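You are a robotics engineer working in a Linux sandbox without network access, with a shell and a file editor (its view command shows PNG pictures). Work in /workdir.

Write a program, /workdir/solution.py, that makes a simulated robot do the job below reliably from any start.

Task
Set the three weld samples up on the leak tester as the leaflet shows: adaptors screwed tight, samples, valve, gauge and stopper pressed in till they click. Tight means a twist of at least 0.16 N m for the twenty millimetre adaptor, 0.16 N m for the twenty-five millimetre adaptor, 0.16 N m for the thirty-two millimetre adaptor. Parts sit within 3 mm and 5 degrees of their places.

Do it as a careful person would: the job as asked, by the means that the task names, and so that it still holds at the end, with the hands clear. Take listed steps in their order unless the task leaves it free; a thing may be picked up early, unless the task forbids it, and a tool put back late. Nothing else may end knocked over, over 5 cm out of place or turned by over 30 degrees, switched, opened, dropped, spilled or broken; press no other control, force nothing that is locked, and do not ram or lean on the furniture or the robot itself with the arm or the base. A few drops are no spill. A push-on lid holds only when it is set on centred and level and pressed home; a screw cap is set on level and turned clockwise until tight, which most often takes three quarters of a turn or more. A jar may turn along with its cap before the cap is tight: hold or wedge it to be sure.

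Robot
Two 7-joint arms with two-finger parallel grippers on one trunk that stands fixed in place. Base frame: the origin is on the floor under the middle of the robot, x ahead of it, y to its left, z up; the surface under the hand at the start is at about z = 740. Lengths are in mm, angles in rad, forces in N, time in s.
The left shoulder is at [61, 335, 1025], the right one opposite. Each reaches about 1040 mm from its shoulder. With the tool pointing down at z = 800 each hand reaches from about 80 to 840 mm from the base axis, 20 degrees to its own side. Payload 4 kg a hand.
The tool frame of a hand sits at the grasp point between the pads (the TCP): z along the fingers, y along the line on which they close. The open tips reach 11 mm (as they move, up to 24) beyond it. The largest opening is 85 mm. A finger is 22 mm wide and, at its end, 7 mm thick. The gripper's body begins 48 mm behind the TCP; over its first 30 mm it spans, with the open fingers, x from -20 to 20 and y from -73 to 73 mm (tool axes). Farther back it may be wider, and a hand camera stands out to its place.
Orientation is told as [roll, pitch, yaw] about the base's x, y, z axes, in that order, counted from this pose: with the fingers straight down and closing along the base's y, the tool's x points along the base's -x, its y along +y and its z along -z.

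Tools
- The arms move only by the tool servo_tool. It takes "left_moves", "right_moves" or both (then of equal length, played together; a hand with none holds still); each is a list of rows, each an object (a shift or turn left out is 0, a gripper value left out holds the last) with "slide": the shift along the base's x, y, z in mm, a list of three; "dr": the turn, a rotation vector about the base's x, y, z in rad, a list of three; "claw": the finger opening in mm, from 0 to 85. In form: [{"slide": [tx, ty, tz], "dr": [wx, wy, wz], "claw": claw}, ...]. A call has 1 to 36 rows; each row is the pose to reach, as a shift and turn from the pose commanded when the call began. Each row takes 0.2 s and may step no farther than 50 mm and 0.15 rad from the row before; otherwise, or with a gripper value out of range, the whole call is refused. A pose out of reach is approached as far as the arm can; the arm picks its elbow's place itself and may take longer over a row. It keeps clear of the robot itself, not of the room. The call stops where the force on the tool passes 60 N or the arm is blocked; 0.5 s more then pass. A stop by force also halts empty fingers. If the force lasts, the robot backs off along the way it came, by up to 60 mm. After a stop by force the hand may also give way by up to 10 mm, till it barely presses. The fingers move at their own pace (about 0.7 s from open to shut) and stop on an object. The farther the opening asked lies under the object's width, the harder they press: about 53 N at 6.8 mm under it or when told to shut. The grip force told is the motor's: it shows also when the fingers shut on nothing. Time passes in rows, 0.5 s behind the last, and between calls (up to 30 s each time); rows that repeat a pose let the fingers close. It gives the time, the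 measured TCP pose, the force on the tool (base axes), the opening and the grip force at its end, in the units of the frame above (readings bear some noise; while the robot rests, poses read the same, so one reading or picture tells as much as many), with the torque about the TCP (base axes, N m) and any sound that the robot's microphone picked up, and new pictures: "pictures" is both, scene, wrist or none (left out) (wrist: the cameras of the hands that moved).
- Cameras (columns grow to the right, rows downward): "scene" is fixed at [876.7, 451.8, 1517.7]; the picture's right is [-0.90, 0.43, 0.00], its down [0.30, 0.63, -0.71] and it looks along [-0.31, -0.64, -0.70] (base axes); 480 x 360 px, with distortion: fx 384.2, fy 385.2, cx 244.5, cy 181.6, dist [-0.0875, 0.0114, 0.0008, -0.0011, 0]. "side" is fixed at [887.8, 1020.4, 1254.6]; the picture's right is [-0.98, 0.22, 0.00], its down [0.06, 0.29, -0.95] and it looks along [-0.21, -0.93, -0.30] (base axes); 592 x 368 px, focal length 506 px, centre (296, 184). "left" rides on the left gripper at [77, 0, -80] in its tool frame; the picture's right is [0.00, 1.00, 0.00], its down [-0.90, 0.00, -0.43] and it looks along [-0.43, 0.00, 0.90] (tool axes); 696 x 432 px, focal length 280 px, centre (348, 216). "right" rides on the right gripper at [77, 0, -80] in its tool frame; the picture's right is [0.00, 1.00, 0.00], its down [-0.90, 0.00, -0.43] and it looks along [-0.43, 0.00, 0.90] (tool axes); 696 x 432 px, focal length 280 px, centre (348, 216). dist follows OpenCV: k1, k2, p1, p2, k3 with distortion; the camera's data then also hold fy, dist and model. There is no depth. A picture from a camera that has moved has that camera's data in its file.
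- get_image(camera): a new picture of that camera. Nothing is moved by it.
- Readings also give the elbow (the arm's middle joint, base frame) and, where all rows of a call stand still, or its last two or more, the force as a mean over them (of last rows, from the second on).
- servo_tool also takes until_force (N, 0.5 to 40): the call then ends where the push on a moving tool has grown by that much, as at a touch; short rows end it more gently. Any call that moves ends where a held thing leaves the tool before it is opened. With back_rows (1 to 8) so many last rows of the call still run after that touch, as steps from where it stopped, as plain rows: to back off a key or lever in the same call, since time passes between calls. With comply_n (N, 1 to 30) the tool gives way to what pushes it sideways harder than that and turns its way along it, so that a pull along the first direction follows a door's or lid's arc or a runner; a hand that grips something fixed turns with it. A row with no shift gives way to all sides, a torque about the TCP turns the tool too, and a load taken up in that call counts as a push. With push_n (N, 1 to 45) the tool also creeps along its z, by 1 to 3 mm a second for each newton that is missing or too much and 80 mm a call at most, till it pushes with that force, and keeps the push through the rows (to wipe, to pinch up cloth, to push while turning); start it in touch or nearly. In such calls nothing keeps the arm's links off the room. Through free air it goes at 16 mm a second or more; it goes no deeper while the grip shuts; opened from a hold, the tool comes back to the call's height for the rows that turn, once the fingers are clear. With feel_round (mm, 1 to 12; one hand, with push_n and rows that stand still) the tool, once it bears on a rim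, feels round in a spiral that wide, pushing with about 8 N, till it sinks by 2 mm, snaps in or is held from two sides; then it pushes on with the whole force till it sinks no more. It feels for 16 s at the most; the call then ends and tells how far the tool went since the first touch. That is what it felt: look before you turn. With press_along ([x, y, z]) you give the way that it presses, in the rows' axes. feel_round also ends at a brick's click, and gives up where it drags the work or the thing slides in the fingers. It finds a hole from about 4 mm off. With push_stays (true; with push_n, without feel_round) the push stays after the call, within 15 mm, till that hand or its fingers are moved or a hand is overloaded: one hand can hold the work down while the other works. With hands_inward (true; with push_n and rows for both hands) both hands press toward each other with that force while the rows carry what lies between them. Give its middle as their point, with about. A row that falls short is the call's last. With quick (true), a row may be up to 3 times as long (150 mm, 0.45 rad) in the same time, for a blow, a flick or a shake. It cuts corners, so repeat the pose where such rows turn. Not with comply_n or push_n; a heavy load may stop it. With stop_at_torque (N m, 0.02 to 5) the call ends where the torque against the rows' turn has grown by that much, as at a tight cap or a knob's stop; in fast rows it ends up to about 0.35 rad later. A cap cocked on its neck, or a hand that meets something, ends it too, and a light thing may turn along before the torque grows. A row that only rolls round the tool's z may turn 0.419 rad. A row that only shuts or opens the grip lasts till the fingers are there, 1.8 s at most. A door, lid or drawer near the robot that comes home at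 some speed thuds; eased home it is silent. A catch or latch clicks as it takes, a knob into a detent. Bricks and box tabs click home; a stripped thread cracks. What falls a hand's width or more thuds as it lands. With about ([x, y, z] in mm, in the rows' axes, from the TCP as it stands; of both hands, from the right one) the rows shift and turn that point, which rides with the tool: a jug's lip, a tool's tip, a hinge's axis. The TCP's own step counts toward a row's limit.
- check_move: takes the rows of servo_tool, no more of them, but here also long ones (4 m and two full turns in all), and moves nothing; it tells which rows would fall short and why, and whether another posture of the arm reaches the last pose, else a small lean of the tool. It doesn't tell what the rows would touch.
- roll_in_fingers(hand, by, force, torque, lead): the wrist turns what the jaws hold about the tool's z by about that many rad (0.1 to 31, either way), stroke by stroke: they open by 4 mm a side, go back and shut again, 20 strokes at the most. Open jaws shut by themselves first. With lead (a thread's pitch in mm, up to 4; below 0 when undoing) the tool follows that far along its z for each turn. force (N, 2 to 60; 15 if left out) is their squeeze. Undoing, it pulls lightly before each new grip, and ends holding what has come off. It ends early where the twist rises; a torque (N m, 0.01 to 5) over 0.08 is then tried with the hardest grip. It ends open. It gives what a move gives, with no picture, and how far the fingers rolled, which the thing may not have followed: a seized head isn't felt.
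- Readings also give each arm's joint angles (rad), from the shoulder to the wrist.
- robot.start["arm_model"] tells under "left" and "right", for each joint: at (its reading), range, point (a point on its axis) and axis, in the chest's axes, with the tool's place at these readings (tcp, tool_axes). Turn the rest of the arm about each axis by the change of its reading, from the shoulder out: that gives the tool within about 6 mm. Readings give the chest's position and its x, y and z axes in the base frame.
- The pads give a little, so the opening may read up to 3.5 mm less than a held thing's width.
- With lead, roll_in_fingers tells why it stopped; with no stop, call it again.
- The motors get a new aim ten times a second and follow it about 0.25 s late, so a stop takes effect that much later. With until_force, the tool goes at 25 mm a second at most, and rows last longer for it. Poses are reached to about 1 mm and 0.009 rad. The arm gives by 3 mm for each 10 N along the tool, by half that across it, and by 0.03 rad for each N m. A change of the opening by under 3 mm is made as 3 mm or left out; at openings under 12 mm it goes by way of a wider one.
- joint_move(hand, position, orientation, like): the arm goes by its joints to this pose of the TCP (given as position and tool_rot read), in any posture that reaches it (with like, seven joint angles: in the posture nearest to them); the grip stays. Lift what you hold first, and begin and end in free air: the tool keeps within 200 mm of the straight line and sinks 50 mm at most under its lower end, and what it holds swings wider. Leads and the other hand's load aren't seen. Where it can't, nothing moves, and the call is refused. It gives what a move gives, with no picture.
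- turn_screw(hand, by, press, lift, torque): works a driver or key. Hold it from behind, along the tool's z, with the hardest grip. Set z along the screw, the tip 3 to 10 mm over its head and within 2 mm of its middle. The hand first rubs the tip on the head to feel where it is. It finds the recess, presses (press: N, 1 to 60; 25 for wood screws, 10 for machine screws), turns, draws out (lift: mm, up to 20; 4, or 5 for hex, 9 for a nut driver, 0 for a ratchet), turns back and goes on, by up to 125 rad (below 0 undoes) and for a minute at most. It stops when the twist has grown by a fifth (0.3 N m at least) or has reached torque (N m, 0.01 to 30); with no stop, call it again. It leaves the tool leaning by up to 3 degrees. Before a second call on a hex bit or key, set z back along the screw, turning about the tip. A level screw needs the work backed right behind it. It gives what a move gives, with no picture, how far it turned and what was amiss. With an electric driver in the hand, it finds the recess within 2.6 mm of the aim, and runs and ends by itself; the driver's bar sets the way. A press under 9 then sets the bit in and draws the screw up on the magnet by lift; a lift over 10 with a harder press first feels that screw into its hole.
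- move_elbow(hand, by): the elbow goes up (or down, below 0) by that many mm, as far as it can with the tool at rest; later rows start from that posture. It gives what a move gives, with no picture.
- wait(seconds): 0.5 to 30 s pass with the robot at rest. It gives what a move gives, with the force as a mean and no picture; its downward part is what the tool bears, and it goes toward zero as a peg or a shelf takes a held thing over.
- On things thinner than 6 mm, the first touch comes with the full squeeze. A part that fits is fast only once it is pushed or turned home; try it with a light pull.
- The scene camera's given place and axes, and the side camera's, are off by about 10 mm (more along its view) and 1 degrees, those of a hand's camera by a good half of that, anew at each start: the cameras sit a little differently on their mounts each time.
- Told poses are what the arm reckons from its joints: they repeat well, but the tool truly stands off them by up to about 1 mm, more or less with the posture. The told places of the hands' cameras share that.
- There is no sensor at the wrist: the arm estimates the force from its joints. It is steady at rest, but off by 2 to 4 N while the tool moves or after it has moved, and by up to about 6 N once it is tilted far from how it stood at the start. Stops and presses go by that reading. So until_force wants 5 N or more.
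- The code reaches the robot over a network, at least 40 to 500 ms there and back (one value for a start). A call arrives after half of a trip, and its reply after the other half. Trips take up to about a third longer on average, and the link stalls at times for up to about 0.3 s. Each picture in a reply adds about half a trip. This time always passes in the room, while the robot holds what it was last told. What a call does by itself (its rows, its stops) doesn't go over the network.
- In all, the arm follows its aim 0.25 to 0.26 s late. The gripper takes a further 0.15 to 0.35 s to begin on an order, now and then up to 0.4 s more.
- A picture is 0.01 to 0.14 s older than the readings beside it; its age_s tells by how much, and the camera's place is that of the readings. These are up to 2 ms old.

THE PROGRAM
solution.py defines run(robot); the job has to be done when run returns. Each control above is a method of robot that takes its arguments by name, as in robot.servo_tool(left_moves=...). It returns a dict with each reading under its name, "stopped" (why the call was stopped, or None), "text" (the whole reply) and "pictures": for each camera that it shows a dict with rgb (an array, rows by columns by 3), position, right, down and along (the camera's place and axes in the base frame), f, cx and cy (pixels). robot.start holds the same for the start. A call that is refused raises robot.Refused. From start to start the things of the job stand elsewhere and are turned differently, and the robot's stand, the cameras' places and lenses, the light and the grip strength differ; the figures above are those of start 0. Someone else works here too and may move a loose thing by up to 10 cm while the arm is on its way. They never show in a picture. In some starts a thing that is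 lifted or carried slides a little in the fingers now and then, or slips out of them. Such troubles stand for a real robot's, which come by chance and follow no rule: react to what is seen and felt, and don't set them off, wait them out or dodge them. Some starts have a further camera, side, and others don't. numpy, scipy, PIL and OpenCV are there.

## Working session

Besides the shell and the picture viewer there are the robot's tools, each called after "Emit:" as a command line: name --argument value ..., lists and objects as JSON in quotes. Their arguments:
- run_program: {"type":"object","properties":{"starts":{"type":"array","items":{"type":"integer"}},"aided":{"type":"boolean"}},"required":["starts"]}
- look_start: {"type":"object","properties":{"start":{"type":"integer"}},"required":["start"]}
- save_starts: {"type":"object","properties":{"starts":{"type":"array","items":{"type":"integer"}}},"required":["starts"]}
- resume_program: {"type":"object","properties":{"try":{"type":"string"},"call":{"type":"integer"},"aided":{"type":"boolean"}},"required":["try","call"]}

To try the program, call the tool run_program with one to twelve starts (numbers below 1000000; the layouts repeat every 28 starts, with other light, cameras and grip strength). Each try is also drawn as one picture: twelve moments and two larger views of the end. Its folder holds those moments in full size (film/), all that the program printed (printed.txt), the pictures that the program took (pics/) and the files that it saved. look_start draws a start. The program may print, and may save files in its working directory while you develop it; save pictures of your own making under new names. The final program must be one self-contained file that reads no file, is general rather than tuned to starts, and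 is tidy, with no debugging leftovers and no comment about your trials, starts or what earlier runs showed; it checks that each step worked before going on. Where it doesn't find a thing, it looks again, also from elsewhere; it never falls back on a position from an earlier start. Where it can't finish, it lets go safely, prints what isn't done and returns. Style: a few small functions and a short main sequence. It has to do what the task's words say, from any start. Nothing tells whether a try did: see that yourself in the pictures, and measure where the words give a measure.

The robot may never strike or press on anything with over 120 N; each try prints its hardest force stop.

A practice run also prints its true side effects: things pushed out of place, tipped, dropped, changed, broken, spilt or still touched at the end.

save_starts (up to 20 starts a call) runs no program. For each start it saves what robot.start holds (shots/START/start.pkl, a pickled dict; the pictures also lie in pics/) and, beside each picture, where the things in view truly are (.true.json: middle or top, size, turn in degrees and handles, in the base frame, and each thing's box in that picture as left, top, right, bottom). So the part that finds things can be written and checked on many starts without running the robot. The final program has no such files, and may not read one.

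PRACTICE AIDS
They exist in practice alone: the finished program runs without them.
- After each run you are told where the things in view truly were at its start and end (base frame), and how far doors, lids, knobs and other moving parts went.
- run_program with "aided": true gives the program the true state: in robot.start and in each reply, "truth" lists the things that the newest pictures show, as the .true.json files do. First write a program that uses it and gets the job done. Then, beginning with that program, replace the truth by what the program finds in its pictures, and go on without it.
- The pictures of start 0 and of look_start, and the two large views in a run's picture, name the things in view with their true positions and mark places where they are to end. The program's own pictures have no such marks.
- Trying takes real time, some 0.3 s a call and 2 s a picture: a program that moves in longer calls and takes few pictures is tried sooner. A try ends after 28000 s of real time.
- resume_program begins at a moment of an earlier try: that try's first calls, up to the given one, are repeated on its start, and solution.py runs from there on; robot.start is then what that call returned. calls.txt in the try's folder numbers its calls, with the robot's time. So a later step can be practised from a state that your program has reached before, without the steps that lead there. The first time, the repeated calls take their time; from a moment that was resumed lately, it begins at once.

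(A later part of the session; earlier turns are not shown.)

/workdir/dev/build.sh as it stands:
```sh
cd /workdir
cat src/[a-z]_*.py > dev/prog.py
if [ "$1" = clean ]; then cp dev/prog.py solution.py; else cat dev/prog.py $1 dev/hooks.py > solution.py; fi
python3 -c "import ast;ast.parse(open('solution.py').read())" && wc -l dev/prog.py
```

```bash
cd /workdir; cat src/g_job.py; cat dev/exp.py
```

```text
# ---------------------------------------------------------------- handling a part

DOWN = [0.0, 0.0, -1.0]
PITCH, THREAD = 2.0, 6.5  # an adaptor's lead per turn, and how far it travels till it is tight


def travel(cell, arm, goal, body, *without, claw=None):
    way = arm.route(arm.pose, arm.angles, goal, cell.obstacles(*without) + cell.other(arm).solids, body)
    if not way:
        raise Setback(f"the {arm.side} hand has no free way")
    arm.run(way[0], claw)


def apart(part, one, other):
    return norm(carry(one, part.skin) - carry(other, part.skin), axis=1).max()


def look_again(cell, arm, part):
    """Correct the part's pose by a picture from close by."""
    known, middle, views = part.pose, part.middle, [cell.photo(arm)]
    quality = refine(part, views, cell.scenery(part))
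    if isinstance(part, Gauge):
        find_dial(part, views, cell.scenery(part))
    else:
        part.pose = frame(part.middle, swing(known[:3, 2], part.pose[:3, 2])) @ frame(-middle) @ known
    print("  again", round(quality, 2), round(apart(part, known, part.pose), 1))  # DEV
    keep("again", cell, arm, part, known)  # DEV
    if quality < 0.15 or apart(part, known, part.pose) > 12:
        raise Setback(f"the {part.name} isn't where it was")


def holding(move):
    return abs(move.arm.gap - move.grip.width) < 4


def shut(move):
    move.arm.servo([{"claw": move.grip.width - 8}])
    if not holding(move):
        raise Setback(f"the fingers don't hold the {move.part.name}")


def pick(cell, move):
    arm, part, grip = move.arm, move.part, move.grip
    travel(cell, arm, shift(Z, HOVER) @ part.pose @ move.hold, grip.hand, claw=grip.opening)
    look_again(cell, arm, part)
    goal = part.pose @ move.hold
    arm.move(shift(Z, 35) @ goal)
    arm.move(goal, until_force=8)
    show("down", arm, goal)  # DEV
    if norm(place_of(arm.pose) - place_of(goal)) > 3:
        raise Setback(f"the fingers met something on their way to the {part.name}")
    shut(move)


def seen_hold(cell, move):
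    """How the part sits in the fingers: as it was taken, unless a picture shows that it has slid."""
    arm, part = move.arm, move.part
    views, others = [cell.photo(arm)], cell.scenery(part)
    part.pose = taken = arm.pose @ inv(move.hold)
    keep("hand", cell, arm, part, taken)  # DEV
    steady = fit([part], views, others, [(part, arm.pose, [0.3, 0.3, 0.3, 0, 0.005, 0])], (3, 2, 2))
    slid = fit([part], views, others, [(part, arm.pose, [4, 0.3, 4, 0, 0.15, 0])], (20, 14, 9, 6, 4, 3, 2))
    change = inv(arm.pose) @ part.pose @ move.hold  # DEV
    print("  in hand", round(steady, 2), round(slid, 2), place_of(change), np.degrees(turn_of(change))[1].round(1))  # DEV
    if not holding(move) or max(steady, slid) < 0.15:
        raise Setback(f"the {part.name} isn't seen in the fingers")
    return inv(part.pose) @ arm.pose if slid > 1.3 * steady and apart(part, taken, part.pose) > 2 else move.hold


def line_up(cell, move, height):
    """Bring the part to this height over its goal; gives the move with the hold as it is now."""
    for _ in range(3):
        travel(cell, move.arm, shift(Z, height) @ move.goal @ move.hold, laden(move), move.part)
        hold = seen_hold(cell, move)
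        if hold is move.hold:
            return move
        move = move._replace(hold=hold)
    raise Setback(f"the {move.part.name} keeps sliding in the fingers")


def lower(move, by=0.0):
    """Lower the part till it touches, at most this far past its goal; tell how far it has to go."""
    goal = move.goal @ move.hold
    move.arm.move(shift(Z, -by) @ goal, until_force=6)
    show("lower", move.arm, goal)  # DEV
    return move.arm.pose[2, 3] - goal[2, 3]


def let_go(arm, opening):
    arm.servo([{"claw": min(opening, 85)}])
    arm.move(shift(Z, 35) @ arm.pose, until_force=10)
    arm.move(shift(Z, 25) @ arm.pose)


def enter(move):
    """Lower the part into its base's mouth, feeling for it if it comes down on the rim."""
    arm, depth = move.arm, move.part.depth
    if lower(move) > max(depth - 3, THREAD + 1.5):
        arm.servo([{}], push_n=8, press_along=DOWN, feel_round=5)
        show("feel", arm, move.goal @ move.hold)  # DEV
        print(arm.link.reading["text"][-300:])  # DEV
        if (arm.pose - move.goal @ move.hold)[2, 3] > max(depth - 3, THREAD + 1.5):
            raise Setback(f"the {move.part.name} doesn't go in")


def stroke(cell, move, way, height, **options):
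    """Turn the hand about the adaptor's axis as far as it can; tell how far it did."""
    arm, axis = move.arm, move.part.seat
    start = turn_of(inv(axis) @ arm.pose @ inv(move.hold))[2]
    angles = way * 0.14 * np.arange(1, 37)
    heights = np.maximum(height + np.minimum(angles, 0) * PITCH / (2 * PI), 0)
    path = axis @ spin(Z, start + angles) @ shift(Z, heights) @ move.hold
    room = clearance(carry(path, move.grip.hand), cell.obstacles(move.part) + cell.other(arm).solids)
    path = path[:np.cumprod(np.isfinite(arm.strain(path)) & (room > 1.5)).sum()]
    trace = arm.follow(arm.angles, path, cell.obstacles())
    rows = max([row + 1 for row, joints in enumerate(trace) if arm.at_ease(joints)], default=1)
    arm.play(axis @ spin(Z, start + angles[:rows]) @ shift(Z, heights[:rows]) @ move.hold, **options)
    return (way * (turn_of(inv(axis) @ arm.pose @ inv(move.hold))[2] - start) + 0.5) % (2 * PI) - 0.5


def screw(cell, move):
    """Turn the adaptor clockwise, stroke by stroke, till it bears a firm twist; tell whether it does."""
    arm, axis = move.arm, frame(place_of(move.part.seat))
    height, total = np.clip((arm.pose - move.goal @ move.hold)[2, 3], 0, THREAD), 0
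    for _ in range(40):
        stroke(cell, move, 1, height)
        shut(move)
        turned = stroke(cell, move, -1, height, stop_at_torque=0.45)
        height, total = max(height - turned * PITCH / (2 * PI), 0), total + turned
        show(f"turn {turned:.2f} {total:.1f}", arm, move.goal @ move.hold)  # DEV
        if arm.link.reading["stopped"]:
            arm.move(axis @ spin(Z, -0.06) @ inv(axis) @ arm.pose)
        twist = arm.read("torque")[2]
        arm.servo([{"claw": move.grip.opening}])
        print("   twist", twist, arm.read("torque")[2], arm.link.reading.get("heard", ""))  # DEV
        if twist - arm.read("torque")[2] > 0.4 or total > 30:
            break
    return twist - arm.read("torque")[2] > 0.4


def press(move, clicks):
    """Press the part down, harder each time, till it clicks; tell whether it did."""
    arm = move.arm
    for force in (25, 35, 45, 45):
        if arm.link.clicks == clicks:
            arm.servo([{}] * 8, push_n=force, press_along=DOWN)
            show(f"press {force}", arm, move.goal @ move.hold)  # DEV
    return arm.link.clicks > clicks


def take_to_goal(cell, move, height, set_down):
    """Carry the part over its goal and set it down there; failing that, put it back."""
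    origin = move.part.pose
    try:
        move = line_up(cell, move, height)
        set_down(move)
        return move
    except Setback:
        if holding(move):
            travel(cell, move.arm, shift(Z, 20) @ origin @ move.hold, laden(move), move.part)
            lower(move._replace(goal=origin), 10)
        move.part.pose = origin
        raise


def fit_part(cell, move):
    """Put the part in its place and make it fast; a gauge that has yet to be turned stays loose."""
    arm, part, clicks = move.arm, move.part, cell.link.clicks
    final = not isinstance(part, Gauge) or move.goal[:3, 0] @ cell.tester.pose[:3, 0] < -0.99
    pick(cell, move)
    if not part.in_mouth(part.depth - 1) or isinstance(part, Gauge):
        move = take_to_goal(cell, move, part.depth + 14, enter)
    part.pose = move.goal
    part.done = final and (screw(cell, move) if isinstance(part, Adaptor) else press(move, clicks))
    let_go(arm, move.grip.opening)
    look_again(cell, arm, part)
    print("  placed", place_of(inv(part.seat) @ part.pose), np.degrees(np.arccos(min(1, part.pose[2, 2]))).round(1))  # DEV
    if not part.in_mouth(part.depth - 1) or part.done != final:
        raise Setback(f"the {part.name} isn't home")
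    part.pose = move.goal


def clear_part(cell, move):
    """Put the part down where it will be handier to take."""
    pick(cell, move)
    take_to_goal(cell, move, 20, lambda move: lower(move, 3))
    let_go(move.arm, move.grip.opening)
    move.part.pose = move.goal


# ---------------------------------------------------------------- the job

def attempt(cell, part, planner, action):
    """Do with the part what the planner finds, with the arm that it needs; tell whether there was a way."""
    move = planner(cell, part)
    if move and move.arm is not cell.arm:
        cell.work_with(move.arm)
        if not move.arm.calibrated:
            cell.survey(move.arm)
    elif move:
        print(f"{cell.link.reading['t']:.0f}", action.__name__, part.name, move.arm.side, part.grips.index(move.grip), round(move.cost, 1), np.degrees(np.arccos(-np.array([part.pose @ move.hold, move.goal @ move.hold])[:, 2, 2].clip(-1, 1))).round())  # DEV
        action(cell, move)
    return move is not None


def advance(cell, step):
    for part in step:
        if part.done:
            continue
        if part.pose is None:
            raise Setback(f"the {part.name} isn't found")
        if attempt(cell, part, plan_fitting, fit_part) or attempt(cell, part, plan_clearing, clear_part):
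            return
    raise Setback("no part can be taken")


def show(tag, arm, goal=None):  # DEV
    r = arm.link.reading  # DEV
    print(" ", tag, r["t"], place_of(arm.pose) - (0 if goal is None else place_of(goal)), "F", arm.read("force"), "T", arm.read("torque")[2], "gap", arm.gap, r[arm.side + "_grip_force"], (r["stopped"] or "")[:70], r.get("heard", ""))  # DEV


def keep(tag, cell, arm, part, pose):  # DEV
    import pickle  # DEV
    pickle.dump((tag, cell.link.reading["t"], arm.side, cell.parts.index(part), pose, cell.tester.pose, cell.leaflet.pose, [p.pose for p in cell.parts], arm.mount.pose), open("kept.pkl", "ab"))  # DEV


def run(robot):
    cell = Cell(robot)
    arm = min(cell.arms, key=lambda arm: norm(arm.shoulder - place_of(cell.tester.pose)))
    for _ in range(3):
        try:
            cell.survey(cell.arm or arm)
            if all(part.done for part in cell.parts):
                break
            for step in cell.steps:
                for _ in range(10):
                    if not all(part.done for part in step):
                        advance(cell, step)
        except Setback as setback:
            print(f"{cell.link.reading['t']:.0f} SETBACK", setback)
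            let_go(cell.arm, cell.arm.gap + 8)
    print("not done:", [part.name for part in cell.parts if not part.done])
KNOWN={(534.0, 101.0, 1004.0): (0, [[632.7721, -175.0377, 739.9926, 0.0, 0.0, -0.7916], [782.8951, -344.0353, 740.0, 0.0, 0.0, -0.7932], [627.1489, -16.7862, 755.9313, -0.1097, -1.4875, -0.1188], [606.9758, 63.3177, 752.4531, -1.7777, -0.5917, -1.9094], [859.285, -104.3307, 749.944, -0.4716, -1.4298, -0.5143], [958.474, -120.0936, 739.9926, 0.0, 0.0, 2.8283], [418.491, -172.5436, 739.9926, 0.0, 0.0, -1.2566], [498.6649, -189.6045, 739.9926, -0.0, -0.0, -1.8849], [606.2177, -132.5295, 754.281, 0.1938, -1.5446, 0.1972], [634.5339, -253.5927, 759.6172, 1.3216, 1.2622, -1.19], [357.8699, -356.1277, 739.9926, 0.0, 0.0, 0.3143]]), (435.0, 147.0, 1081.0): (1, [[634.3739, -102.6569, 739.9902, 0.0, 0.0, -0.7855], [776.8364, -270.1546, 740.0, 0.0, 0.0, -0.7989], [621.7098, 50.8235, 755.9289, 0.8742, -1.2991, 0.9475], [821.0617, 206.9791, 752.4507, -0.452, -1.4498, -0.4855], [696.8334, 127.5223, 749.9416, 0.2398, -1.4703, 0.2615], [452.8991, -120.5424, 739.9902, 0.0, 0.0, 3.1411], [493.125, 6.3271, 739.9902, 0.0, 0.0, 2.514], [313.6282, -238.9059, 739.9902, 0.0, 0.0, -0.9422], [767.657, -143.6107, 754.2786, -0.9538, -1.3322, -0.9706], [536.1731, -290.6656, 759.6149, -1.5198, 1.1134, 1.3684], [422.5742, -55.3117, 739.9902, 0.0, 0.0, 1.2569]]), (498.0, 218.0, 1058.0): (2, [[619.8447, -26.3682, 740.0024, 0.0, 0.0, -0.0011], [844.2643, -24.9855, 740.0, 0.0, 0.0, 0.0099], [457.3678, -64.7459, 755.9411, -0.6, -1.402, -0.6502], [776.5843, 250.7196, 752.4629, -0.3006, -1.4776, -0.3228], [592.5911, 282.2971, 749.9538, -0.2563, -1.4683, -0.2795], [684.5221, 136.3539, 740.0024, 0.0, 0.0, 2.828], [455.3262, 262.3693, 740.0024, -0.0, -0.0, -2.5123], [433.0381, -136.3939, 740.0024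, -0.0, -0.0, -2.1989], [654.5915, 8.3043, 754.2908, 2.0721, -0.2549, 2.1085], [574.5886, -73.9974, 759.627, 1.6852, 0.9642, -1.5174], [632.183, -171.3746, 747.0024, 0.0, 0.0, 1.2565]]), (420.0, 187.0, 1102.0): (3, [[632.7648, 39.0501, 739.9901, 0.0, 0.0, -0.7868], [810.5652, -101.1991, 740.0, 0.0, 0.0, -0.7726], [548.4418, 23.4145, 755.9288, -1.594, -0.7869, -1.7276], [528.2391, 205.9443, 752.4506, 1.2178, -1.1161, 1.308], [850.9914, 106.3232, 749.9415, 0.6731, -1.3721, 0.7341], [627.1186, 222.3486, 739.9901, 0.0, 0.0, 2.2001], [803.9265, 104.1245, 739.9901, 0.0, 0.0, -0.3139], [668.1056, 173.5351, 739.9901, 0.0, 0.0, 2.8278], [446.5916, -251.3184, 754.2785, -2.1513, -0.1064, -2.1892], [711.5868, 4.7413, 759.6147, -1.981, -0.6228, -1.7837], [471.7446, 74.6943, 739.9901, 0.0, 0.0, 0.3142]]), (442.0, 127.0, 1086.0): (4, [[619.6727, -25.5063, 739.9979, 0.0, 0.0, -0.001], [836.8169, -12.3867, 740.0, 0.0, 0.0, 0.0104], [555.8344, 90.0171, 755.9365, 1.0043, -1.2348, 1.0884], [664.3201, 10.8502, 752.4583, -1.2449, -1.0974, -1.3371], [540.1339, 291.8329, 749.9492, 1.9602, -0.3028, 2.1376], [475.9473, 281.3628, 739.9979, 0.0, 0.0, 2.8284], [695.0447, -70.3443, 739.9979, 0.0, 0.0, 1.8846], [514.6805, -76.7856, 739.9979, -0.0, -0.0, -2.5127], [571.3541, -216.2468, 754.2862, 0.1159, -1.5502, 0.118], [645.0832, -229.3564, 759.6225, -2.0084, 0.585, 1.8083], [450.1693, -244.2807, 739.9979, 0.0, 0.0, 0.3143]]), (416.0, 196.0, 1092.0): (5, [[633.3355, 38.9147, 739.9961, 0.0, 0.0, -0.7843], [753.1728, -110.1636, 740.0, 0.0, 0.0, -0.6882], [989.4588, 137.3479, 755.9348, 0.2969, -1.4691, 0.3218], [524.5264, 76.5717, 752.4566, -0.1519, -1.4938, -0.1631], [575.5218, 140.0349, 749.9474, -0.2215, -1.4723, -0.2416], [493.3529, -70.0309, 739.9961, 0.0, 0.0, -0.9432], [411.152, 26.5818, 739.9961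, 0.0, 0.0, 2.199], [603.05, 233.5161, 739.9961, 0.0, 0.0, 0.6291], [318.5115, -85.7886, 754.2844, 1.9107, -0.5081, 1.9443], [527.8615, 7.243, 759.6207, -0.7877, 1.5358, 0.7093], [510.9606, -246.0942, 739.9961, 0.0, 0.0, 0.943]]), (492.0, 231.0, 1046.0): (6, [[520.2438, -24.969, 740.0038, 0.0, 0.0, 0.0002], [740.1976, -7.2314, 740.0, 0.0, 0.0, 0.0122], [655.7101, 283.461, 755.9425, -0.1105, -1.4875, -0.1197], [623.4657, 179.0111, 752.4642, 0.0517, -1.4987, 0.0555], [603.0024, 80.3007, 749.9551, 0.8346, -1.3098, 0.9101], [368.102, -181.2675, 740.0038, -0.0, -0.0, -3.1413], [471.4317, 25.5321, 740.0038, 0.0, 0.0, 1.8851], [386.41, 93.3949, 740.0038, -0.0, -0.0, -1.8844], [365.9672, -25.7546, 754.2921, 0.55, -1.4818, 0.5596], [446.1649, -56.5903, 759.6284, 1.6078, 1.0371, -1.4476], [597.1876, -65.16, 740.0038, 0.0, 0.0, 0.943]]), (519.0, 160.0, 1040.0): (7, [[669.3392, 2.9044, 739.981, 0.0, 0.0, -0.7844], [795.9696, -169.3948, 740.0, 0.0, 0.0, -0.7374], [681.3838, 305.8538, 755.9197, 1.3034, -1.0436, 1.4126], [541.0793, 59.8181, 752.4415, 1.5977, -0.7965, 1.7161], [1013.0652, 75.9762, 749.9323, -0.0518, -1.4836, -0.0565], [507.7835, -5.4281, 739.981, -0.0, -0.0, -1.5708], [638.1195, 151.2059, 739.981, -0.0, -0.0, -2.5124], [426.5141, -231.4639, 739.981, -0.0, -0.0, -2.8267], [545.9685, -164.4952, 754.2693, 2.1464, -0.1161, 2.1842], [531.6856, 154.0911, 759.6056, 1.1186, 1.3861, -1.0072], [418.143, -17.5251, 739.981, 0.0, 0.0, 0.9428]]), (414.0, 201.0, 1087.0): (8, [[632.9721, 39.8759, 739.9907, 0.0, 0.0, -0.7846], [789.8739, -116.8308, 740.0, 0.0, 0.0, -0.7839], [832.1228, 108.8551, 755.9294, 0.0437, -1.49, 0.0474], [723.8435, 211.1107, 752.4511, 0.1849, -1.4911, 0.1986], [500.5699, 98.8362, 749.942, 1.4248, -0.9377, 1.5538], [536.8211, 204.8384, 739.9907, 0.0, 0.0, 0.6291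], [564.807, 126.7435, 739.9907, 0.0, 0.0, 0.3154], [401.9971, 66.2078, 739.9907, 0.0, 0.0, 1.8855], [354.4777, -40.5402, 754.279, -0.4989, -1.4946, -0.5077], [387.6057, -132.1821, 759.6153, -2.3056, 0.0661, 2.076], [505.9413, -256.5945, 739.9907, 0.0, 0.0, -0.6279]]), (491.0, 571.0, 1027.0): (9, [[419.8207, 425.1131, 740.0015, 0.0, 0.0, 0.002], [619.7194, 431.128, 740.0, 0.0, 0.0, 0.0008], [296.6813, 706.8706, 755.9402, -0.7841, -1.3376, -0.8497], [239.1884, 415.3448, 752.462, -1.7673, -0.6047, -1.8983], [468.4148, 402.1847, 740.0015, 0.0, 0.0, 0.9423], [402.3448, 758.2129, 740.0015, -0.0, -0.0, -3.1408], [479.8652, 271.8497, 740.0015, 0.0, 0.0, 1.5708], [271.2076, 525.6332, 740.0015, 0.0, 0.0, -0.3138], [269.0547, 271.6707, 754.2899, 0.2333, -1.5406, 0.2374], [287.2841, 264.5031, 759.6261, 0.3724, 1.6449, -0.3353], [241.7675, 319.7451, 740.0015, 0.0, 0.0, 0.3142]]), (420.0, 188.0, 1090.0): (10, [[470.4284, 25.8669, 739.9969, 0.0, 0.0, 0.0015], [690.5626, 44.3529, 740.0, 0.0, 0.0, 0.0054], [306.696, 329.6627, 755.9356, -1.4208, -0.9495, -1.5398], [535.798, 100.3279, 752.4574, -1.1489, -1.1612, -1.234], [284.4388, 190.0204, 749.9482, 1.1093, -1.1675, 1.2097], [407.1991, 180.8477, 739.9969, -0.0, -0.0, -2.8266], [354.2803, -139.9986, 739.9969, 0.0, 0.0, -1.2565], [486.7413, -148.239, 739.9969, 0.0, 0.0, 1.8851], [285.8367, -25.3804, 754.2852, 2.177, -0.0537, 2.2153], [494.3754, -255.085, 759.6215, 0.777, 1.5397, -0.6997], [538.8484, -67.0392, 739.9969, 0.0, 0.0, 0.6284]]), (415.0, 198.0, 1088.0): (11, [[633.2235, 38.6913, 739.9985, 0.0, 0.0, -0.7865], [773.9781, -104.9134, 740.0, 0.0, 0.0, -0.7447], [740.5817, 80.2038, 755.9371, 0.6392, -1.3898, 0.6928], [635.1873, 225.0985, 752.4589, -0.7641, -1.3552, -0.8207], [707.582, 166.7397, 756.9498, 1.7026, -0.6581, 1.8567], [504.6253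, 145.2195, 739.9985, 0.0, 0.0, 1.2572], [940.4687, 112.995, 739.9985, 0.0, 0.0, 1.5717], [601.2147, 135.6002, 739.9985, 0.0, 0.0, 1.2572], [401.5446, -119.9852, 754.2868, 0.6072, -1.4659, 0.6179], [456.886, 14.4006, 759.6231, -0.5137, 1.617, 0.4626], [521.6128, -251.356, 739.9985, 0.0, 0.0, 0.9431]]), (449.0, 100.0, 1088.0): (12, [[669.4077, -68.9326, 740.012, 0.0, 0.0, -0.7876], [824.9875, -226.8168, 740.0, 0.0, 0.0, -0.7895], [829.2929, 182.8165, 755.9507, -0.7746, -1.3414, -0.8395], [675.1534, 58.8362, 752.4725, -0.3885, -1.4628, -0.4173], [637.8585, 174.5607, 749.9634, 1.8856, -0.4181, 2.0563], [497.5094, -104.3581, 740.012, 0.0, 0.0, -0.6278], [649.0221, -185.5132, 740.012, 0.0, 0.0, -0.9428], [595.8244, 7.9644, 740.012, 0.0, 0.0, 1.8856], [496.9384, -323.1264, 754.3004, -0.078, -1.5519, -0.0794], [580.0576, -310.9954, 759.6366, 2.0068, 0.5871, -1.807], [359.8841, -188.6153, 740.012, 0.0, 0.0, 0.3142]]), (436.0, 144.0, 1064.0): (13, [[519.4919, 76.1577, 739.993, 0.0, 0.0, 0.0002], [741.737, 75.4526, 740.0, 0.0, 0.0, -0.0009], [348.8659, 233.5574, 755.9316, 1.9924, -0.2619, 2.1593], [624.9374, 207.2366, 752.4534, -0.4276, -1.455, -0.4593], [384.0359, 138.8394, 749.9443, 2.0274, -0.1878, 2.2109], [444.5021, -96.6701, 739.993, 0.0, 0.0, -1.2562], [346.4235, -14.4737, 739.993, 0.0, 0.0, 0.0007], [350.6637, -243.6983, 739.993, 0.0, 0.0, -0.3136], [403.2817, 58.8384, 754.2813, 1.6062, -0.8672, 1.6344], [590.2506, -65.9599, 758.2056, 2.1353, 0.4424, -1.9752], [644.8354, -248.3688, 739.993, 0.0, 0.0, 0.3147]]), (442.0, 609.0, 1076.0): (14, [[419.4722, 374.7248, 740.006, 0.0, 0.0, 0.0022], [642.8314, 356.0943, 740.0, 0.0, 0.0, 0.0027], [519.1589, 480.3435, 755.9447, -0.5614, -1.4132, -0.6085], [298.2907, 389.9994, 752.4665, 1.1271, -1.1747, 1.2107], [272.6318, 556.6727, 749.9573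, -1.1789, -1.1235, -1.2856], [368.7814, 541.7118, 740.006, 0.0, 0.0, 2.8272], [389.9134, 705.9388, 740.006, -0.0, -0.0, -2.8269], [262.133, 41.1855, 740.006, 0.0, 0.0, -1.2565], [251.124, 290.8181, 754.2944, 0.8281, -1.3883, 0.8427], [408.0148, 21.0979, 759.6306, -2.031, 0.5528, 1.8287], [293.8212, 452.425, 740.006, 0.0, 0.0, 0.9427]]), (448.0, 102.0, 1065.0): (15, [[520.1417, -24.6564, 739.9933, 0.0, 0.0, 0.0004], [741.3964, -24.69, 740.0, 0.0, 0.0, 0.0014], [622.7359, 39.8777, 755.932, -0.7751, -1.3412, -0.84], [666.3037, 242.15, 752.4538, 2.064, -0.1536, 2.2169], [443.9934, 24.7377, 749.9447, -0.8512, -1.3025, -0.9282], [386.6717, -190.3172, 739.9933, -0.0, -0.0, -2.8281], [346.8671, 22.8477, 739.9933, -0.0, -0.0, -1.8847], [424.6379, -104.8609, 739.9933, -0.0, -0.0, -1.8851], [374.0008, -69.5461, 754.2817, 0.3081, -1.5311, 0.3136], [554.8947, -174.3367, 759.6179, -0.797, 1.5324, 0.7176], [491.0424, -196.3866, 739.9933, 0.0, 0.0, 0.3146]]), (442.0, 547.0, 1085.0): (16, [[519.1016, 325.4214, 739.9985, 0.0, 0.0, 0.0016], [738.3943, 314.4541, 740.0, 0.0, 0.0, 0.0115], [455.0589, 523.5857, 755.9372, 2.0102, -0.2314, 2.1786], [365.7338, 409.6445, 752.459, -0.6022, -1.4107, -0.6468], [483.7591, 650.1825, 749.9499, -0.0751, -1.4829, -0.0819], [440.6568, 390.5313, 739.9985, -0.0, -0.0, -2.8272], [429.6874, 163.2238, 739.9985, -0.0, -0.0, -1.571], [586.609, 217.7656, 739.9985, 0.0, 0.0, -0.3144], [338.9823, 155.7323, 754.2869, -1.4786, -0.9853, -1.5046], [599.7037, 11.9391, 759.6232, -2.2355, 0.2112, 2.0129], [383.3907, 1.338, 739.9985, 0.0, 0.0, 0.6285]]), (431.0, 446.0, 1093.0): (17, [[418.6383, 524.6508, 740.0013, 0.0, 0.0, -0.0001], [633.3001, 559.3384, 740.0, 0.0, 0.0, 0.0654], [467.2721, 531.275, 755.94, -1.2049, -1.1138, -1.3058], [516.0322, 897.0531, 752.4617, 1.5553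, -0.8391, 1.6705], [412.2496, 654.6551, 753.7454, -0.9447, -1.3406, -0.958], [327.1168, 376.427, 740.0013, 0.0, 0.0, 1.571], [253.633, 851.1551, 740.0013, 0.0, 0.0, -1.2558], [299.204, 578.946, 740.0013, -0.0, -0.0, -1.8844], [265.3735, 262.5983, 754.2896, 1.1805, -1.2064, 1.2013], [331.2159, 444.1568, 759.6259, -0.7665, 1.5434, 0.6901], [417.0523, 198.0799, 740.0013, 0.0, 0.0, 0.3144]]), (412.0, 203.0, 1091.0): (18, [[667.2258, 3.3411, 739.9891, 0.0, 0.0, -0.7853], [823.2562, -153.4676, 740.0, 0.0, 0.0, -0.7862], [755.1368, 273.2454, 755.9277, -0.4653, -1.4376, -0.5043], [638.4969, 143.4627, 752.4495, 2.0974, -0.0893, 2.2528], [826.8727, -5.6531, 749.9404, -0.7274, -1.3528, -0.7932], [600.9483, 191.1663, 739.9891, 0.0, 0.0, 2.5137], [766.0281, -8.3392, 739.9891, 0.0, 0.0, -0.3145], [592.5791, 50.5205, 739.9891, 0.0, 0.0, -0.3135], [493.0899, -257.7165, 754.2774, -0.8748, -1.3685, -0.8902], [467.5061, 42.3444, 759.6137, 0.9995, 1.447, -0.9], [616.3329, -116.2536, 739.9891, 0.0, 0.0, -0.6283]]), (458.0, 606.0, 1060.0): (19, [[568.8274, 424.9889, 739.9977, 0.0, 0.0, 0.0006], [772.8765, 389.0336, 740.0, 0.0, 0.0, -0.0316], [430.4145, 570.466, 755.9364, -1.9534, -0.3261, -2.117], [726.3548, 612.8691, 752.4582, -1.121, -1.1785, -1.2041], [507.5582, 563.0867, 751.2198, -2.042, -0.0572, -2.3317], [462.6059, 354.1833, 739.9977, -0.0, -0.0, -1.8848], [520.4184, 456.4397, 739.9977, 0.0, 0.0, 0.0001], [454.6899, 457.8052, 739.9977, -0.0, -0.0, -1.8845], [636.6184, 130.7573, 754.2861, 2.0301, -0.3264, 2.0658], [570.6784, 221.3031, 759.6223, -2.2095, 0.2607, 1.9894], [587.3846, 103.6549, 739.9977, 0.0, 0.0, 0.3146]]), (527.0, 130.0, 1008.0): (20, [[520.0321, -23.6553, 739.9951, 0.0, 0.0, 0.001], [741.5468, -23.9277, 740.0, 0.0, 0.0, 0.0017], [452.0333, -62.7846, 755.9337, 0.0551, -1.4897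, 0.0598], [482.7146, 325.1461, 752.4555, 0.0847, -1.4976, 0.091], [423.5719, 179.1475, 749.9464, 1.1167, -1.163, 1.2178], [598.2689, -144.7534, 739.9951, 0.0, 0.0, 3.1416], [457.0439, -147.3691, 739.9951, 0.0, 0.0, 0.6282], [347.9183, -295.3112, 739.9951, 0.0, 0.0, -1.2562], [475.1941, -300.1489, 754.2834, 1.3704, -1.0737, 1.3946], [592.443, 77.5601, 759.6197, 1.5102, 1.1213, -1.3598], [346.2238, -221.2164, 739.9951, 0.0, 0.0, 0.3146]]), (420.0, 504.0, 1073.0): (21, [[420.4527, 425.4556, 739.9827, 0.0, 0.0, 0.0015], [626.427, 397.3424, 740.0, 0.0, 0.0, 0.0458], [322.4858, 510.3879, 755.9214, -1.558, -0.8233, -1.6885], [367.4248, 612.5042, 752.4432, -2.1253, -0.0326, -2.2828], [266.1199, 420.7208, 749.9341, 0.9294, -1.2661, 1.0135], [550.826, 752.9723, 739.9827, 0.0, 0.0, -1.2561], [345.7908, 419.0109, 739.9827, -0.0, -0.0, -2.8269], [277.3617, 574.1991, 739.9827, -0.0, -0.0, -3.1413], [539.2449, 223.7975, 754.2711, -0.1223, -1.5498, -0.1245], [357.0335, 215.7275, 759.6073, -1.5194, -1.1137, -1.3681], [277.487, 273.7918, 739.9827, 0.0, 0.0, 0.9427]]), (452.0, 83.0, 1064.0): (22, [[631.8639, -174.2955, 739.9875, 0.0, 0.0, -0.7876], [817.7319, -285.4319, 740.0, 0.0, 0.0, -0.8628], [729.5966, 164.927, 755.9262, 1.895, -0.4159, 2.0537], [629.9389, 82.9078, 752.448, 1.4884, -0.9022, 1.5987], [808.5324, -56.8284, 749.9388, -0.3602, -1.4526, -0.3929], [543.0033, -28.8193, 739.9875, 0.0, 0.0, -0.6264], [528.1686, -151.4339, 739.9875, -0.0, -0.0, -3.1414], [429.8538, -157.5266, 739.9875, 0.0, 0.0, -0.9423], [300.1386, -249.3321, 754.2758, 2.1453, -0.1183, 2.1831], [509.5355, -303.7634, 759.6121, -1.5292, 1.1056, 1.3769], [596.4798, -449.8628, 739.9875, 0.0, 0.0, 0.0004]]), (425.0, 175.0, 1073.0): (23, [[632.6537, 38.1947, 739.9954, 0.0, 0.0, -0.7861], [789.3282, -118.9657, 740.0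, 0.0, 0.0, -0.7853], [846.5795, 106.9841, 755.934, -0.5246, -1.4231, -0.5685], [657.7222, 151.8263, 752.4558, -1.9081, -0.4132, -2.0495], [609.2822, 156.8129, 749.9467, 0.3353, -1.4569, 0.3657], [645.0785, -69.1112, 739.9954, -0.0, -0.0, -3.1413], [791.9867, 336.5968, 739.9954, -0.0, -0.0, -3.1402], [409.0081, 83.5511, 739.9954, -0.0, -0.0, -1.8843], [451.6526, -188.5183, 754.2837, -0.5186, -1.4898, -0.5278], [560.7654, -244.0477, 759.62, 2.044, 0.5338, -1.8404], [466.5574, -11.3487, 739.9954, 0.0, 0.0, 1.2569]]), (467.0, 590.0, 1058.0): (24, [[470.8634, 376.2252, 739.9813, 0.0, 0.0, 0.0019], [700.7471, 402.6441, 740.0, 0.0, 0.0, -0.0001], [397.6182, 578.6192, 755.92, 2.0086, -0.2341, 2.1769], [466.2988, 755.4487, 752.4418, 1.322, -1.041, 1.42], [396.499, 313.7395, 749.9327, 1.4133, -0.9475, 1.5412], [359.2929, 414.278, 739.9813, 0.0, 0.0, 1.257], [619.9982, 707.4648, 739.9813, 0.0, 0.0, -1.2564], [315.9122, 328.5332, 739.9813, 0.0, 0.0, -0.6279], [513.7323, 414.2854, 754.2697, -1.3085, -1.12, -1.3315], [600.9301, 64.4442, 759.6059, -1.6964, 0.9531, 1.5275], [410.2625, 58.7426, 739.9813, 0.0, 0.0, 0.3144]]), (422.0, 182.0, 1092.0): (25, [[667.2813, 73.8748, 739.9837, 0.0, 0.0, -0.786], [851.455, -58.5938, 740.0, 0.0, 0.0, -0.7547], [771.2087, 258.1951, 755.9224, 1.3321, -1.0217, 1.4436], [701.7237, 377.0346, 752.4442, 1.299, -1.0583, 1.3953], [582.4526, 230.9342, 749.9351, -1.9293, -0.3521, -2.1039], [794.5832, 99.2184, 739.9837, 0.0, 0.0, -0.6277], [535.2889, 158.1463, 739.9837, 0.0, 0.0, -0.3135], [535.6555, -215.362, 739.9837, 0.0, 0.0, 1.5713], [412.1289, -97.4618, 754.2721, 0.7907, -1.4033, 0.8046], [515.315, 73.8594, 759.6083, -1.9089, 0.7167, 1.7188], [676.6026, -17.22, 739.9837, 0.0, 0.0, 0.6285]]), (487.0, 241.0, 1014.0): (26, [[633.5115, 38.3134, 739.9949, 0.0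, 0.0, -0.786], [782.3747, -83.1767, 740.0, 0.0, 0.0, -0.8126], [903.5003, 184.384, 755.9336, -1.0271, -1.2224, -1.1131], [510.9036, 172.2615, 752.4554, 2.0241, -0.2259, 2.1741], [630.7103, 228.1959, 749.9463, 2.0315, -0.1802, 2.2154], [461.2186, 71.9565, 739.9949, 0.0, 0.0, 3.1411], [410.7939, 11.7482, 739.9949, 0.0, 0.0, 2.8275], [558.5712, 65.8772, 739.9949, 0.0, 0.0, 0.9427], [484.3805, -32.1613, 754.2833, 0.77, -1.4113, 0.7836], [446.9623, -197.9988, 759.6195, 0.9934, 1.4499, -0.8945], [337.8336, -117.694, 739.9949, 0.0, 0.0, 1.2571]]), (386.0, 565.0, 1006.0): (27, [[469.5667, 375.1029, 740.0024, 0.0, 0.0, 0.001], [691.1546, 375.3192, 740.0, 0.0, 0.0, -0.0002], [404.606, 532.4286, 755.9411, 0.1009, -1.488, 0.1094], [316.3039, 790.696, 752.4629, 1.3355, -1.0307, 1.4345], [642.0483, 708.6586, 749.9538, 1.0496, -1.2026, 1.1446], [544.3632, 498.5237, 740.0024, 0.0, 0.0, 1.8842], [518.8704, 410.3218, 740.0024, 0.0, 0.0, 0.3135], [331.3632, 260.0319, 740.0024, 0.0, 0.0, -0.942], [332.0419, 455.1206, 754.2908, 0.9114, -1.3521, 0.9275], [656.3024, 64.6063, 759.627, -1.729, 0.9203, 1.5568], [541.4209, 305.7371, 740.0024, 0.0, 0.0, 1.2574]])}
< truncated lines 244-249 >
...); return s,cell
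def true(cell,k): return [np.array(t['centre']) for t in cell.link.reading['truth'] if t['name']==NAMES[k]][0]
def run(robot):
    s,cell=known_cell(robot); T=cell.tester.pose[:3,:3]
    jobs={19:[('gau',56,[0,1,0],30,6),('gau',56,[-1,0,0],25,12),('a25',0,[-1,0,0],20,6)],27:[('a25',0,[.7,.7,0],20,6),('sto',0,[0,-1,0],20,10),('val',19,[-1,0,0],30,6)],17:[('s32',70,[1,0,0],32,6),('s32',70,[0,1,0],25,8),('a32',0,[-1,0,0],20,6)],24:[('val',19,[1,0,0],28,6),('s32',70,[0,1,0],32,6),('gau',56,[0,1,0],25,6)]}[s]
    for k,h,way,dist,force in jobs:
        part=cell.by[k]; way=T@unit(np.array(way,float))
        top=place_of(part.pose@shift(Z,h))+100*Z
        gap=0
        if k[0]=='a': gap=part.shape[2].hole*2+1; top[2]=772
        else: top=top-Z*cast(top,top[None]-Z,part.solids)[0][0]
        if k in('val','s32'): top=top-way*5
        head=np.arctan2(way[1],way[0]); body=skin(hand_solids(gap),15)
        arm=min(cell.arms,key=lambda a:norm(a.shoulder-top)); cell.work_with(arm); arm.raise_elbow()
        for turn in (0,PI):
            tool=frame(top)@spin(Z,head+turn)@spin(Y,PI)@shift(Z,-finger_reach(gap))
            if clearance(carry(tool,body[-400:])[None],cell.obstacles(part))[0]<3: continue
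            w=arm.route(arm.pose,arm.angles,shift(Z,40)@tool,cell.obstacles(),body)
            if w: break
        else: print('no way',k); continue
        arm.run(w[0],gap); arm.move(shift(Z,12)@tool); a=true(cell,k)
        arm.move(shift(Z,-3)@tool,until_force=5); show(k+' touch',arm,tool)
        arm.servo([{}]*3,push_n=force,press_along=DOWN); show('push',arm,tool); b=true(cell,k)
        n=int(dist/3); arm.servo([{'slide':(way*dist*(i+1)/n).tolist()} for i in range(n)],push_n=force,press_along=DOWN); show('slide',arm,tool); c=true(cell,k)
        arm.move(shift(Z,50)@arm.pose); arm.servo([{}]*8,pictures='wrist'); d=true(cell,k)
        print('  ',k,dist,'moved',(b-a)@T,(c-a)@T,(d-a)@T); part.pose=frame(d-part.middle)@part.pose
        cell.withdraw(arm)
```

```bash
cd /workdir/dev; cat bed.py t18.py t19.py top.py all.sh hooks.py data.py; ls cells | head -50; ls ../shots | wc -l
```

```text
from data import *
class Mock(Fake):
    def __init__(s,start): s.start=start
def bed(s):
    tp,lp,pp,side,start,last=pickle.load(open(f'/workdir/dev/cells/{s}.pkl','rb'))
    old=P.guess_bench,P.View; P.guess_bench=lambda v:tp; P.View=lambda *a:None
    start=dict(start,pictures={k:None for k in('scene','left','right')}); cell=Cell(Mock(start)); P.guess_bench,P.View=old
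    cell.link.reading=dict(last); cell.leaflet.pose=lp
    for p,q in zip(cell.parts,pp): p.pose=q
    if s not in (3,21): cell.parts[7].pose=cell.parts[7].pose@spin(Z,PI)
    cell.by=dict(zip(KEYS,cell.parts)); cell.key={p:k for k,p in cell.by.items()}
    cell.arm=[a for a in cell.arms if a.side==side][0]; cell.arm.calibrated=True
    def setarm(arm,pose,angles):
        r=cell.link.reading; r[arm.side+'_position']=place_of(pose); r[arm.side+'_joint angles']=angles
        r[arm.side+'_tool_rot']=Rotation.from_matrix((pose@spin(Y,PI))[:3,:3]).as_euler('xyz')
    for arm in cell.arms:
        def run(path,claw=None,arm=arm):
            tr=arm.follow(arm.angles,np.r_[[arm.pose],path],[]); assert len(tr)==len(path)+1,'follow'
            setarm(arm,path[-1],tr[-1])
        def raise_elbow(arm=arm):
            a=arm.angles
            if abs(a[2])<=0.8: return
            for _ in range(60):
                tool,pts,ax=arm.forward(a); J=np.c_[np.cross(ax,place_of(tool)-pts)/1000,ax]
                n=np.linalg.svd(J.T)[2][-1]; up=sum(n[i]*np.cross(ax[i],pts[3]-pts[i])[2] for i in range(3))
                if abs(up)<8: break
                b=a+0.05*n*np.sign(up)
                if (b<arm.model['range'][:,0]+.05).any() or (b>arm.model['range'][:,1]-.05).any(): break
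                a=b
            setarm(arm,arm.pose,a)
        arm.run=run; arm.raise_elbow=raise_elbow
    cell.setarm=setarm
    return cell
def act(cell,m):
    arm,part=m.arm,m.part; pick,place=part.pose@m.hold,m.goal@m.hold
    w=arm.route(arm.pose,arm.angles,shift(Z,HOVER)@pick,cell.obstacles(),m.grip.hand)
    w=arm.route(pick,w[1],place,cell.obstacles(part),laden(m))
    up=shift(Z,60)@place; tr=arm.follow(w[1],[up,up],[]); cell.setarm(arm,*((up,tr[-1]) if tr else (place,w[1]))); part.pose=m.goal; cell.link.reading[arm.side+'_finger_gap']=m.grip.opening; cell.withdraw(arm)
def desc(cell,m):
    a,b=m.part.pose@m.hold,m.goal@m.hold
    return f"{cell.key[m.part]}{m.arm.side[0].upper()}{m.part.grips.index(m.grip)}:{m.cost:.1f}({np.degrees(np.arccos(min(1,-a[2,2]))):.0f},{np.degrees(np.arccos(min(1,-b[2,2]))):.0f})"
from bed import *
import warnings; warnings.simplefilter("ignore")
def shut_in(cell,part):
    others=[p for p in cell.parts if p is not part and not p.done]; saved=[p.pose for p in others]
    for step in cell.steps:
        for p in step:
            if p in others: p.pose=p.seat
        if part in step: break
    m=plan_fitting(cell,part)
    for p,q in zip(others,saved): p.pose=q
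    return m is None
for s in ([int(x) for x in sys.argv[1].split(',') if x] if ',' in sys.argv[1] else range(28)[int(sys.argv[1])::2]):
    cell=bed(s); out=f'{s:2d}'; t=time.time(); n=0
    def switch(m):
        global out
        try: cell.work_with(m.arm)
        except Setback:
            out+=f' NOPARK{cell.arm.angles}'; sg=np.sign(cell.arm.shoulder[1]); cell.setarm(cell.arm,frame([270,1.3*cell.arm.shoulder[1],1090],PI*Y),np.array([-.18*sg,-.19,.22*sg,1.88,0,1.45,1.5])); cell.arm=m.arm
        m.arm.calibrated=True; out+=' |'
    for step in cell.steps:
        if step is cell.steps[1]:
            for p in cell.steps[2]:
                if shut_in(cell,p):
                    m=plan_clearing(cell,p)
                    if m and m.arm is not cell.arm: switch(m); m=plan_clearing(cell,p)
                    if m: out+=' PRE '+desc(cell,m); act(cell,m)
        cleared={p:0 for p in step}
        for it in range(14):
            todo=[p for p in step if not p.done]
            if not todo: break
            for p in todo:
                kind=''; m=plan_fitting(cell,p); n+=1
                if not m and cleared[p]<2: kind='CLR '; m=plan_clearing(cell,p)
                if m: break
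            if not m:
                out+=' STUCK:'+','.join(cell.key[p] for p in todo)
                pickle.dump(([p.pose for p in cell.parts],cell.link.reading,cell.arm.side),open(f'cells/stuck{s}.pkl','wb'))
                for p in todo: p.pose=p.seat; p.done=True
                break
            if m.arm is not cell.arm: switch(m); continue
            out+=' '+kind+desc(cell,m); act(cell,m); cleared[p]+=bool(kind)
            if not kind: m.part.done=not isinstance(m.part,Gauge) or m.goal[:3,0]@cell.tester.pose[:3,0]<-0.99
    print(out,f'{(time.time()-t):.0f}s',flush=True)
from bed import *
import warnings; warnings.simplefilter('ignore')
s=int(sys.argv[1]); cell=bed(s); p=cell.by[sys.argv[2]]
for k in sys.argv[3:]: cell.by[k].pose=cell.by[k].seat
print('part',carry(inv(cell.tester.pose),carry(p.pose,np.outer([0,p.length],Z))).ravel(),'leaflet',place_of(inv(cell.tester.pose)@cell.leaflet.pose))
for g in p.grips:
    tools=p.pose@g.holds; st=np.array([a.strain(tools) for a in cell.arms]).min(0); ok=np.isfinite(st)&(tools[:,2,2]<0)
    tools=tools[ok]; ob=cell.obstacles(p)
    if not ok.any(): print('unreachable'); continue
    f=clearance(carry(tools,g.fingers),ob,7); b=clearance(carry(tools,g.body),ob,25)
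    own=clearance(carry(inv(p.pose)@shift(Z,np.array([[6],[16],[30]]))@tools,g.open_pads),p.shape).min(0)
    print(len(g.holds),'reach',ok.sum(),'fingers',(f>1.5).sum(),'body',(b>6).sum(),'own',(own>1.5).sum(),'f&b',((f>1.5)&(b>6)).sum(),'all',((f>1.5)&(b>6)&(own>1.5)).sum(),'best f',f[(b>6)&(own>1.5)].max(initial=-99),'best b',b[(f>1.5)&(own>1.5)].max(initial=-99))
om=P.moves
def mv(*a):
    r=om(*a); print('moves',len(r),len(a[3])); return r
P.moves=mv
for a in cell.arms:
    def route(st,an,goal,ob,body,a=a,o=a.route):
        r=o(st,an,goal,ob,body); print(a.side[0],int(bool(r)),end=' '); return r
    a.route=route
for f in (plan_fitting,plan_clearing):
    m=f(cell,p); print(m and desc(cell,m))
from bed import *
def top(cell,mark=(),size=(-260,260,-400,400),sc=1,extra=[]):
    u0,u1,v0,v1=size; pts=grid(np.arange(u1,u0,-1/sc),np.arange(v1,v0,-1/sc),[0]); H,W=int((u1-u0)*sc),int((v1-v0)*sc)
    solids=cell.scenery()+extra; eye=carry(cell.tester.pose,np.array([[0,0,1e5]]))[0]
    share,hit=cast(eye,carry(cell.tester.pose,pts),solids)
    col=np.r_[np.array([[0,200,0],[255,60,0],[0,0,255],[220,220,220],[30,30,30],[0,180,255],[70,100,140]]),[[0,0,0]]]
    im=col[np.array([s.colour for s in solids]+[7])[hit]]*np.clip(.7+(1-np.minimum(share,1))*1e5/60,0,1)[:,None]
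    im=im.reshape(H,W,3).astype(np.uint8).copy()
    def px(p): q=carry(inv(cell.tester.pose),np.array([p]))[0]; return int((v1-q[1])*sc),int((u1-q[0])*sc)
    for k in mark:
        cv2.circle(im,px(cell.by[k].middle),int(60*sc),(255,0,255),1)
        for a in cell.arms: 
            d=a.shoulder-cell.by[k].middle
            if norm(d[:2])<900: cv2.arrowedLine(im,px(cell.by[k].middle+d*.08),px(cell.by[k].middle+d*.14),(255,255,0),1); cv2.putText(im,f'{norm(d[:2]):.0f}',px(cell.by[k].middle+d*.17),0,.35,(255,255,0))
    return im
if __name__=='__main__':
    ims=[]
    for a in sys.argv[1:]:
        s,*ks=a.split(','); cell=bed(int(s)); im=top(cell,ks,sc=.5); cv2.putText(im,a,(3,14),0,.5,(0,255,255)); ims.append(im)
    mont(ims,'m.png',4)
cd /workdir/dev; export OMP_NUM_THREADS=1 OPENBLAS_NUM_THREADS=1
python3 $1 0 2 > o0.txt 2>&1 & python3 $1 1 2 > o1.txt 2>&1; wait; sort -n o0.txt o1.txt


import pickle as _pk, time as _tm
class _Log:
    def __init__(s,robot):
        s._r=robot; s.start=robot.start; s.Refused=robot.Refused; s._f=open('log.pkl','wb')
        s._put('start',{},robot.start)
    def _put(s,name,kw,r):
        r=dict(r)
        if 'pictures' in r:
            r['pictures']={k:{**{a:b for a,b in c.items() if a!='rgb'},'png':cv2.imencode('.png',np.asarray(c['rgb'])[...,::-1])[1]} for k,c in r['pictures'].items()}
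        _pk.dump((name,kw,r),s._f); s._f.flush()
    def __getattr__(s,name):
        f=getattr(s._r,name)
        def call(**kw):
            r=f(**kw); s._put(name,kw,r); return r
        return call
_run=run
def run(robot):
    np.set_printoptions(precision=2,suppress=True,linewidth=170)
    t=_tm.time(); c=_tm.process_time()
    try: _run(_Log(robot))
    finally: print('real %.0f cpu %.0f'%(_tm.time()-t,_tm.process_time()-c), _tm.strftime('%H:%M:%S'))
import sys,glob,pickle,time,types,os; sys.path.insert(0,'/workdir/dev')
import numpy as np, cv2
from base import load, truth, SHORT
from mont import mont
import prog as P
from prog import *
np.set_printoptions(precision=2,suppress=True,linewidth=170)
KEYS='s32 s25 s20 a32 a25 a20 val gau sto'.split()
class Fake:
    class Refused(Exception): pass
    def __init__(s,start): s.start=start; s.next=None
    def servo_tool(s,**k): return s.next
def open_cell(path,bench=None):
    """cell + all views of a logged run"""
    L=load(path+'/log.pkl'); robot=Fake(L[0][2])
    if bench is not None: old=P.guess_bench; P.guess_bench=lambda v:bench
    cell=Cell(robot)
    if bench is not None: P.guess_bench=old
    views=[]; T={}
    for k,(n,kw,r) in enumerate(L):
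        if 'truth' in r: T={**truth(r),**T}
        if k:
            for arm in cell.arms:
                if arm.side in r.get('pictures',{}):
                    robot.next=r; v=cell.photo(arm); v.k=k; v.truth=truth(r); v.tool=arm.pose; v.gap=arm.gap; views.append(v)
    cell.by=dict(zip(KEYS,cell.parts))
    return cell,views,T,L
def survey_path(s): return sorted(glob.glob(f'/workdir/runs/01[0-4]_start{s}'))[-1]
def draw(v,things,others=[],scale=1,img=None,found=0):
    im=cv2.resize(v.rgb[...,::-1].copy(),None,fx=scale,fy=scale,interpolation=cv2.INTER_CUBIC) if img is None else img
    for t in things:
        if t.pose is None: continue
        pts,n,f,m,w=find_edges(v,t,others+[s for o in things if o is not t for s in o.solids],found or 2)
        for p,q,mm in zip(v.project(carry(t.pose,pts)),f,m):
            x,y=np.round((p+.5)*scale-.5).astype(int); im[y,x]=(255,0,255)
            if scale>2: cv2.circle(im,(x,y),1,(255,0,255),-1)
            if found and mm>0.2:
                x,y=np.round((q+.5)*scale-.5).astype(int); cv2.circle(im,(x,y),1 if scale>2 else 0,(0,255,255),-1)
    return im
def crop(v,im,point,size,scale):
    p=(v.project(np.array(point,float))+.5)*scale-.5
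    return cv2.getRectSubPix(im,(size*scale,size*scale),(float(round(p[0])),float(round(p[1]))))
PAL=np.array([[0,255,0],[255,60,0],[0,0,255],[255,255,255],[255,0,255],[0,200,255],[40,60,80]])
def classes(v): return np.clip(np.tensordot(np.dstack(v.colours)/255,PAL,1),0,255).astype(np.uint8)
0.pkl
1.pkl
10.pkl
11.pkl
12.pkl
13.pkl
14.pkl
15.pkl
16.pkl
17.pkl
18.pkl
19.pkl
2.pkl
20.pkl
21.pkl
22.pkl
23.pkl
24.pkl
25.pkl
26.pkl
27.pkl
3.pkl
4.pkl
5.pkl
6.pkl
7.pkl
8.pkl
9.pkl
stuck0.pkl
stuck1.pkl
stuck10.pkl
stuck11.pkl
stuck17.pkl
stuck19.pkl
stuck2.pkl
stuck22.pkl
stuck23.pkl
stuck24.pkl
stuck26.pkl
stuck27.pkl
stuck3.pkl
stuck4.pkl
stuck5.pkl
stuck7.pkl
28
```

View /workdir/start0/pics/000_scene.png

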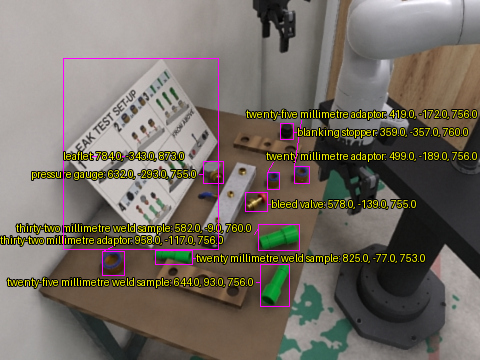

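```bash
cd /workdir; sh dev/build.sh; cd dev; python3 top.py 0,a32 5,s32,gau 26,s32 1,gau 4,gau,val,s25 19,gau 24,gau,val 2,val 23,val 3,s32,s20 11,s32,s20 17,s32 27,a25
```

```text
1232 dev/prog.py
```

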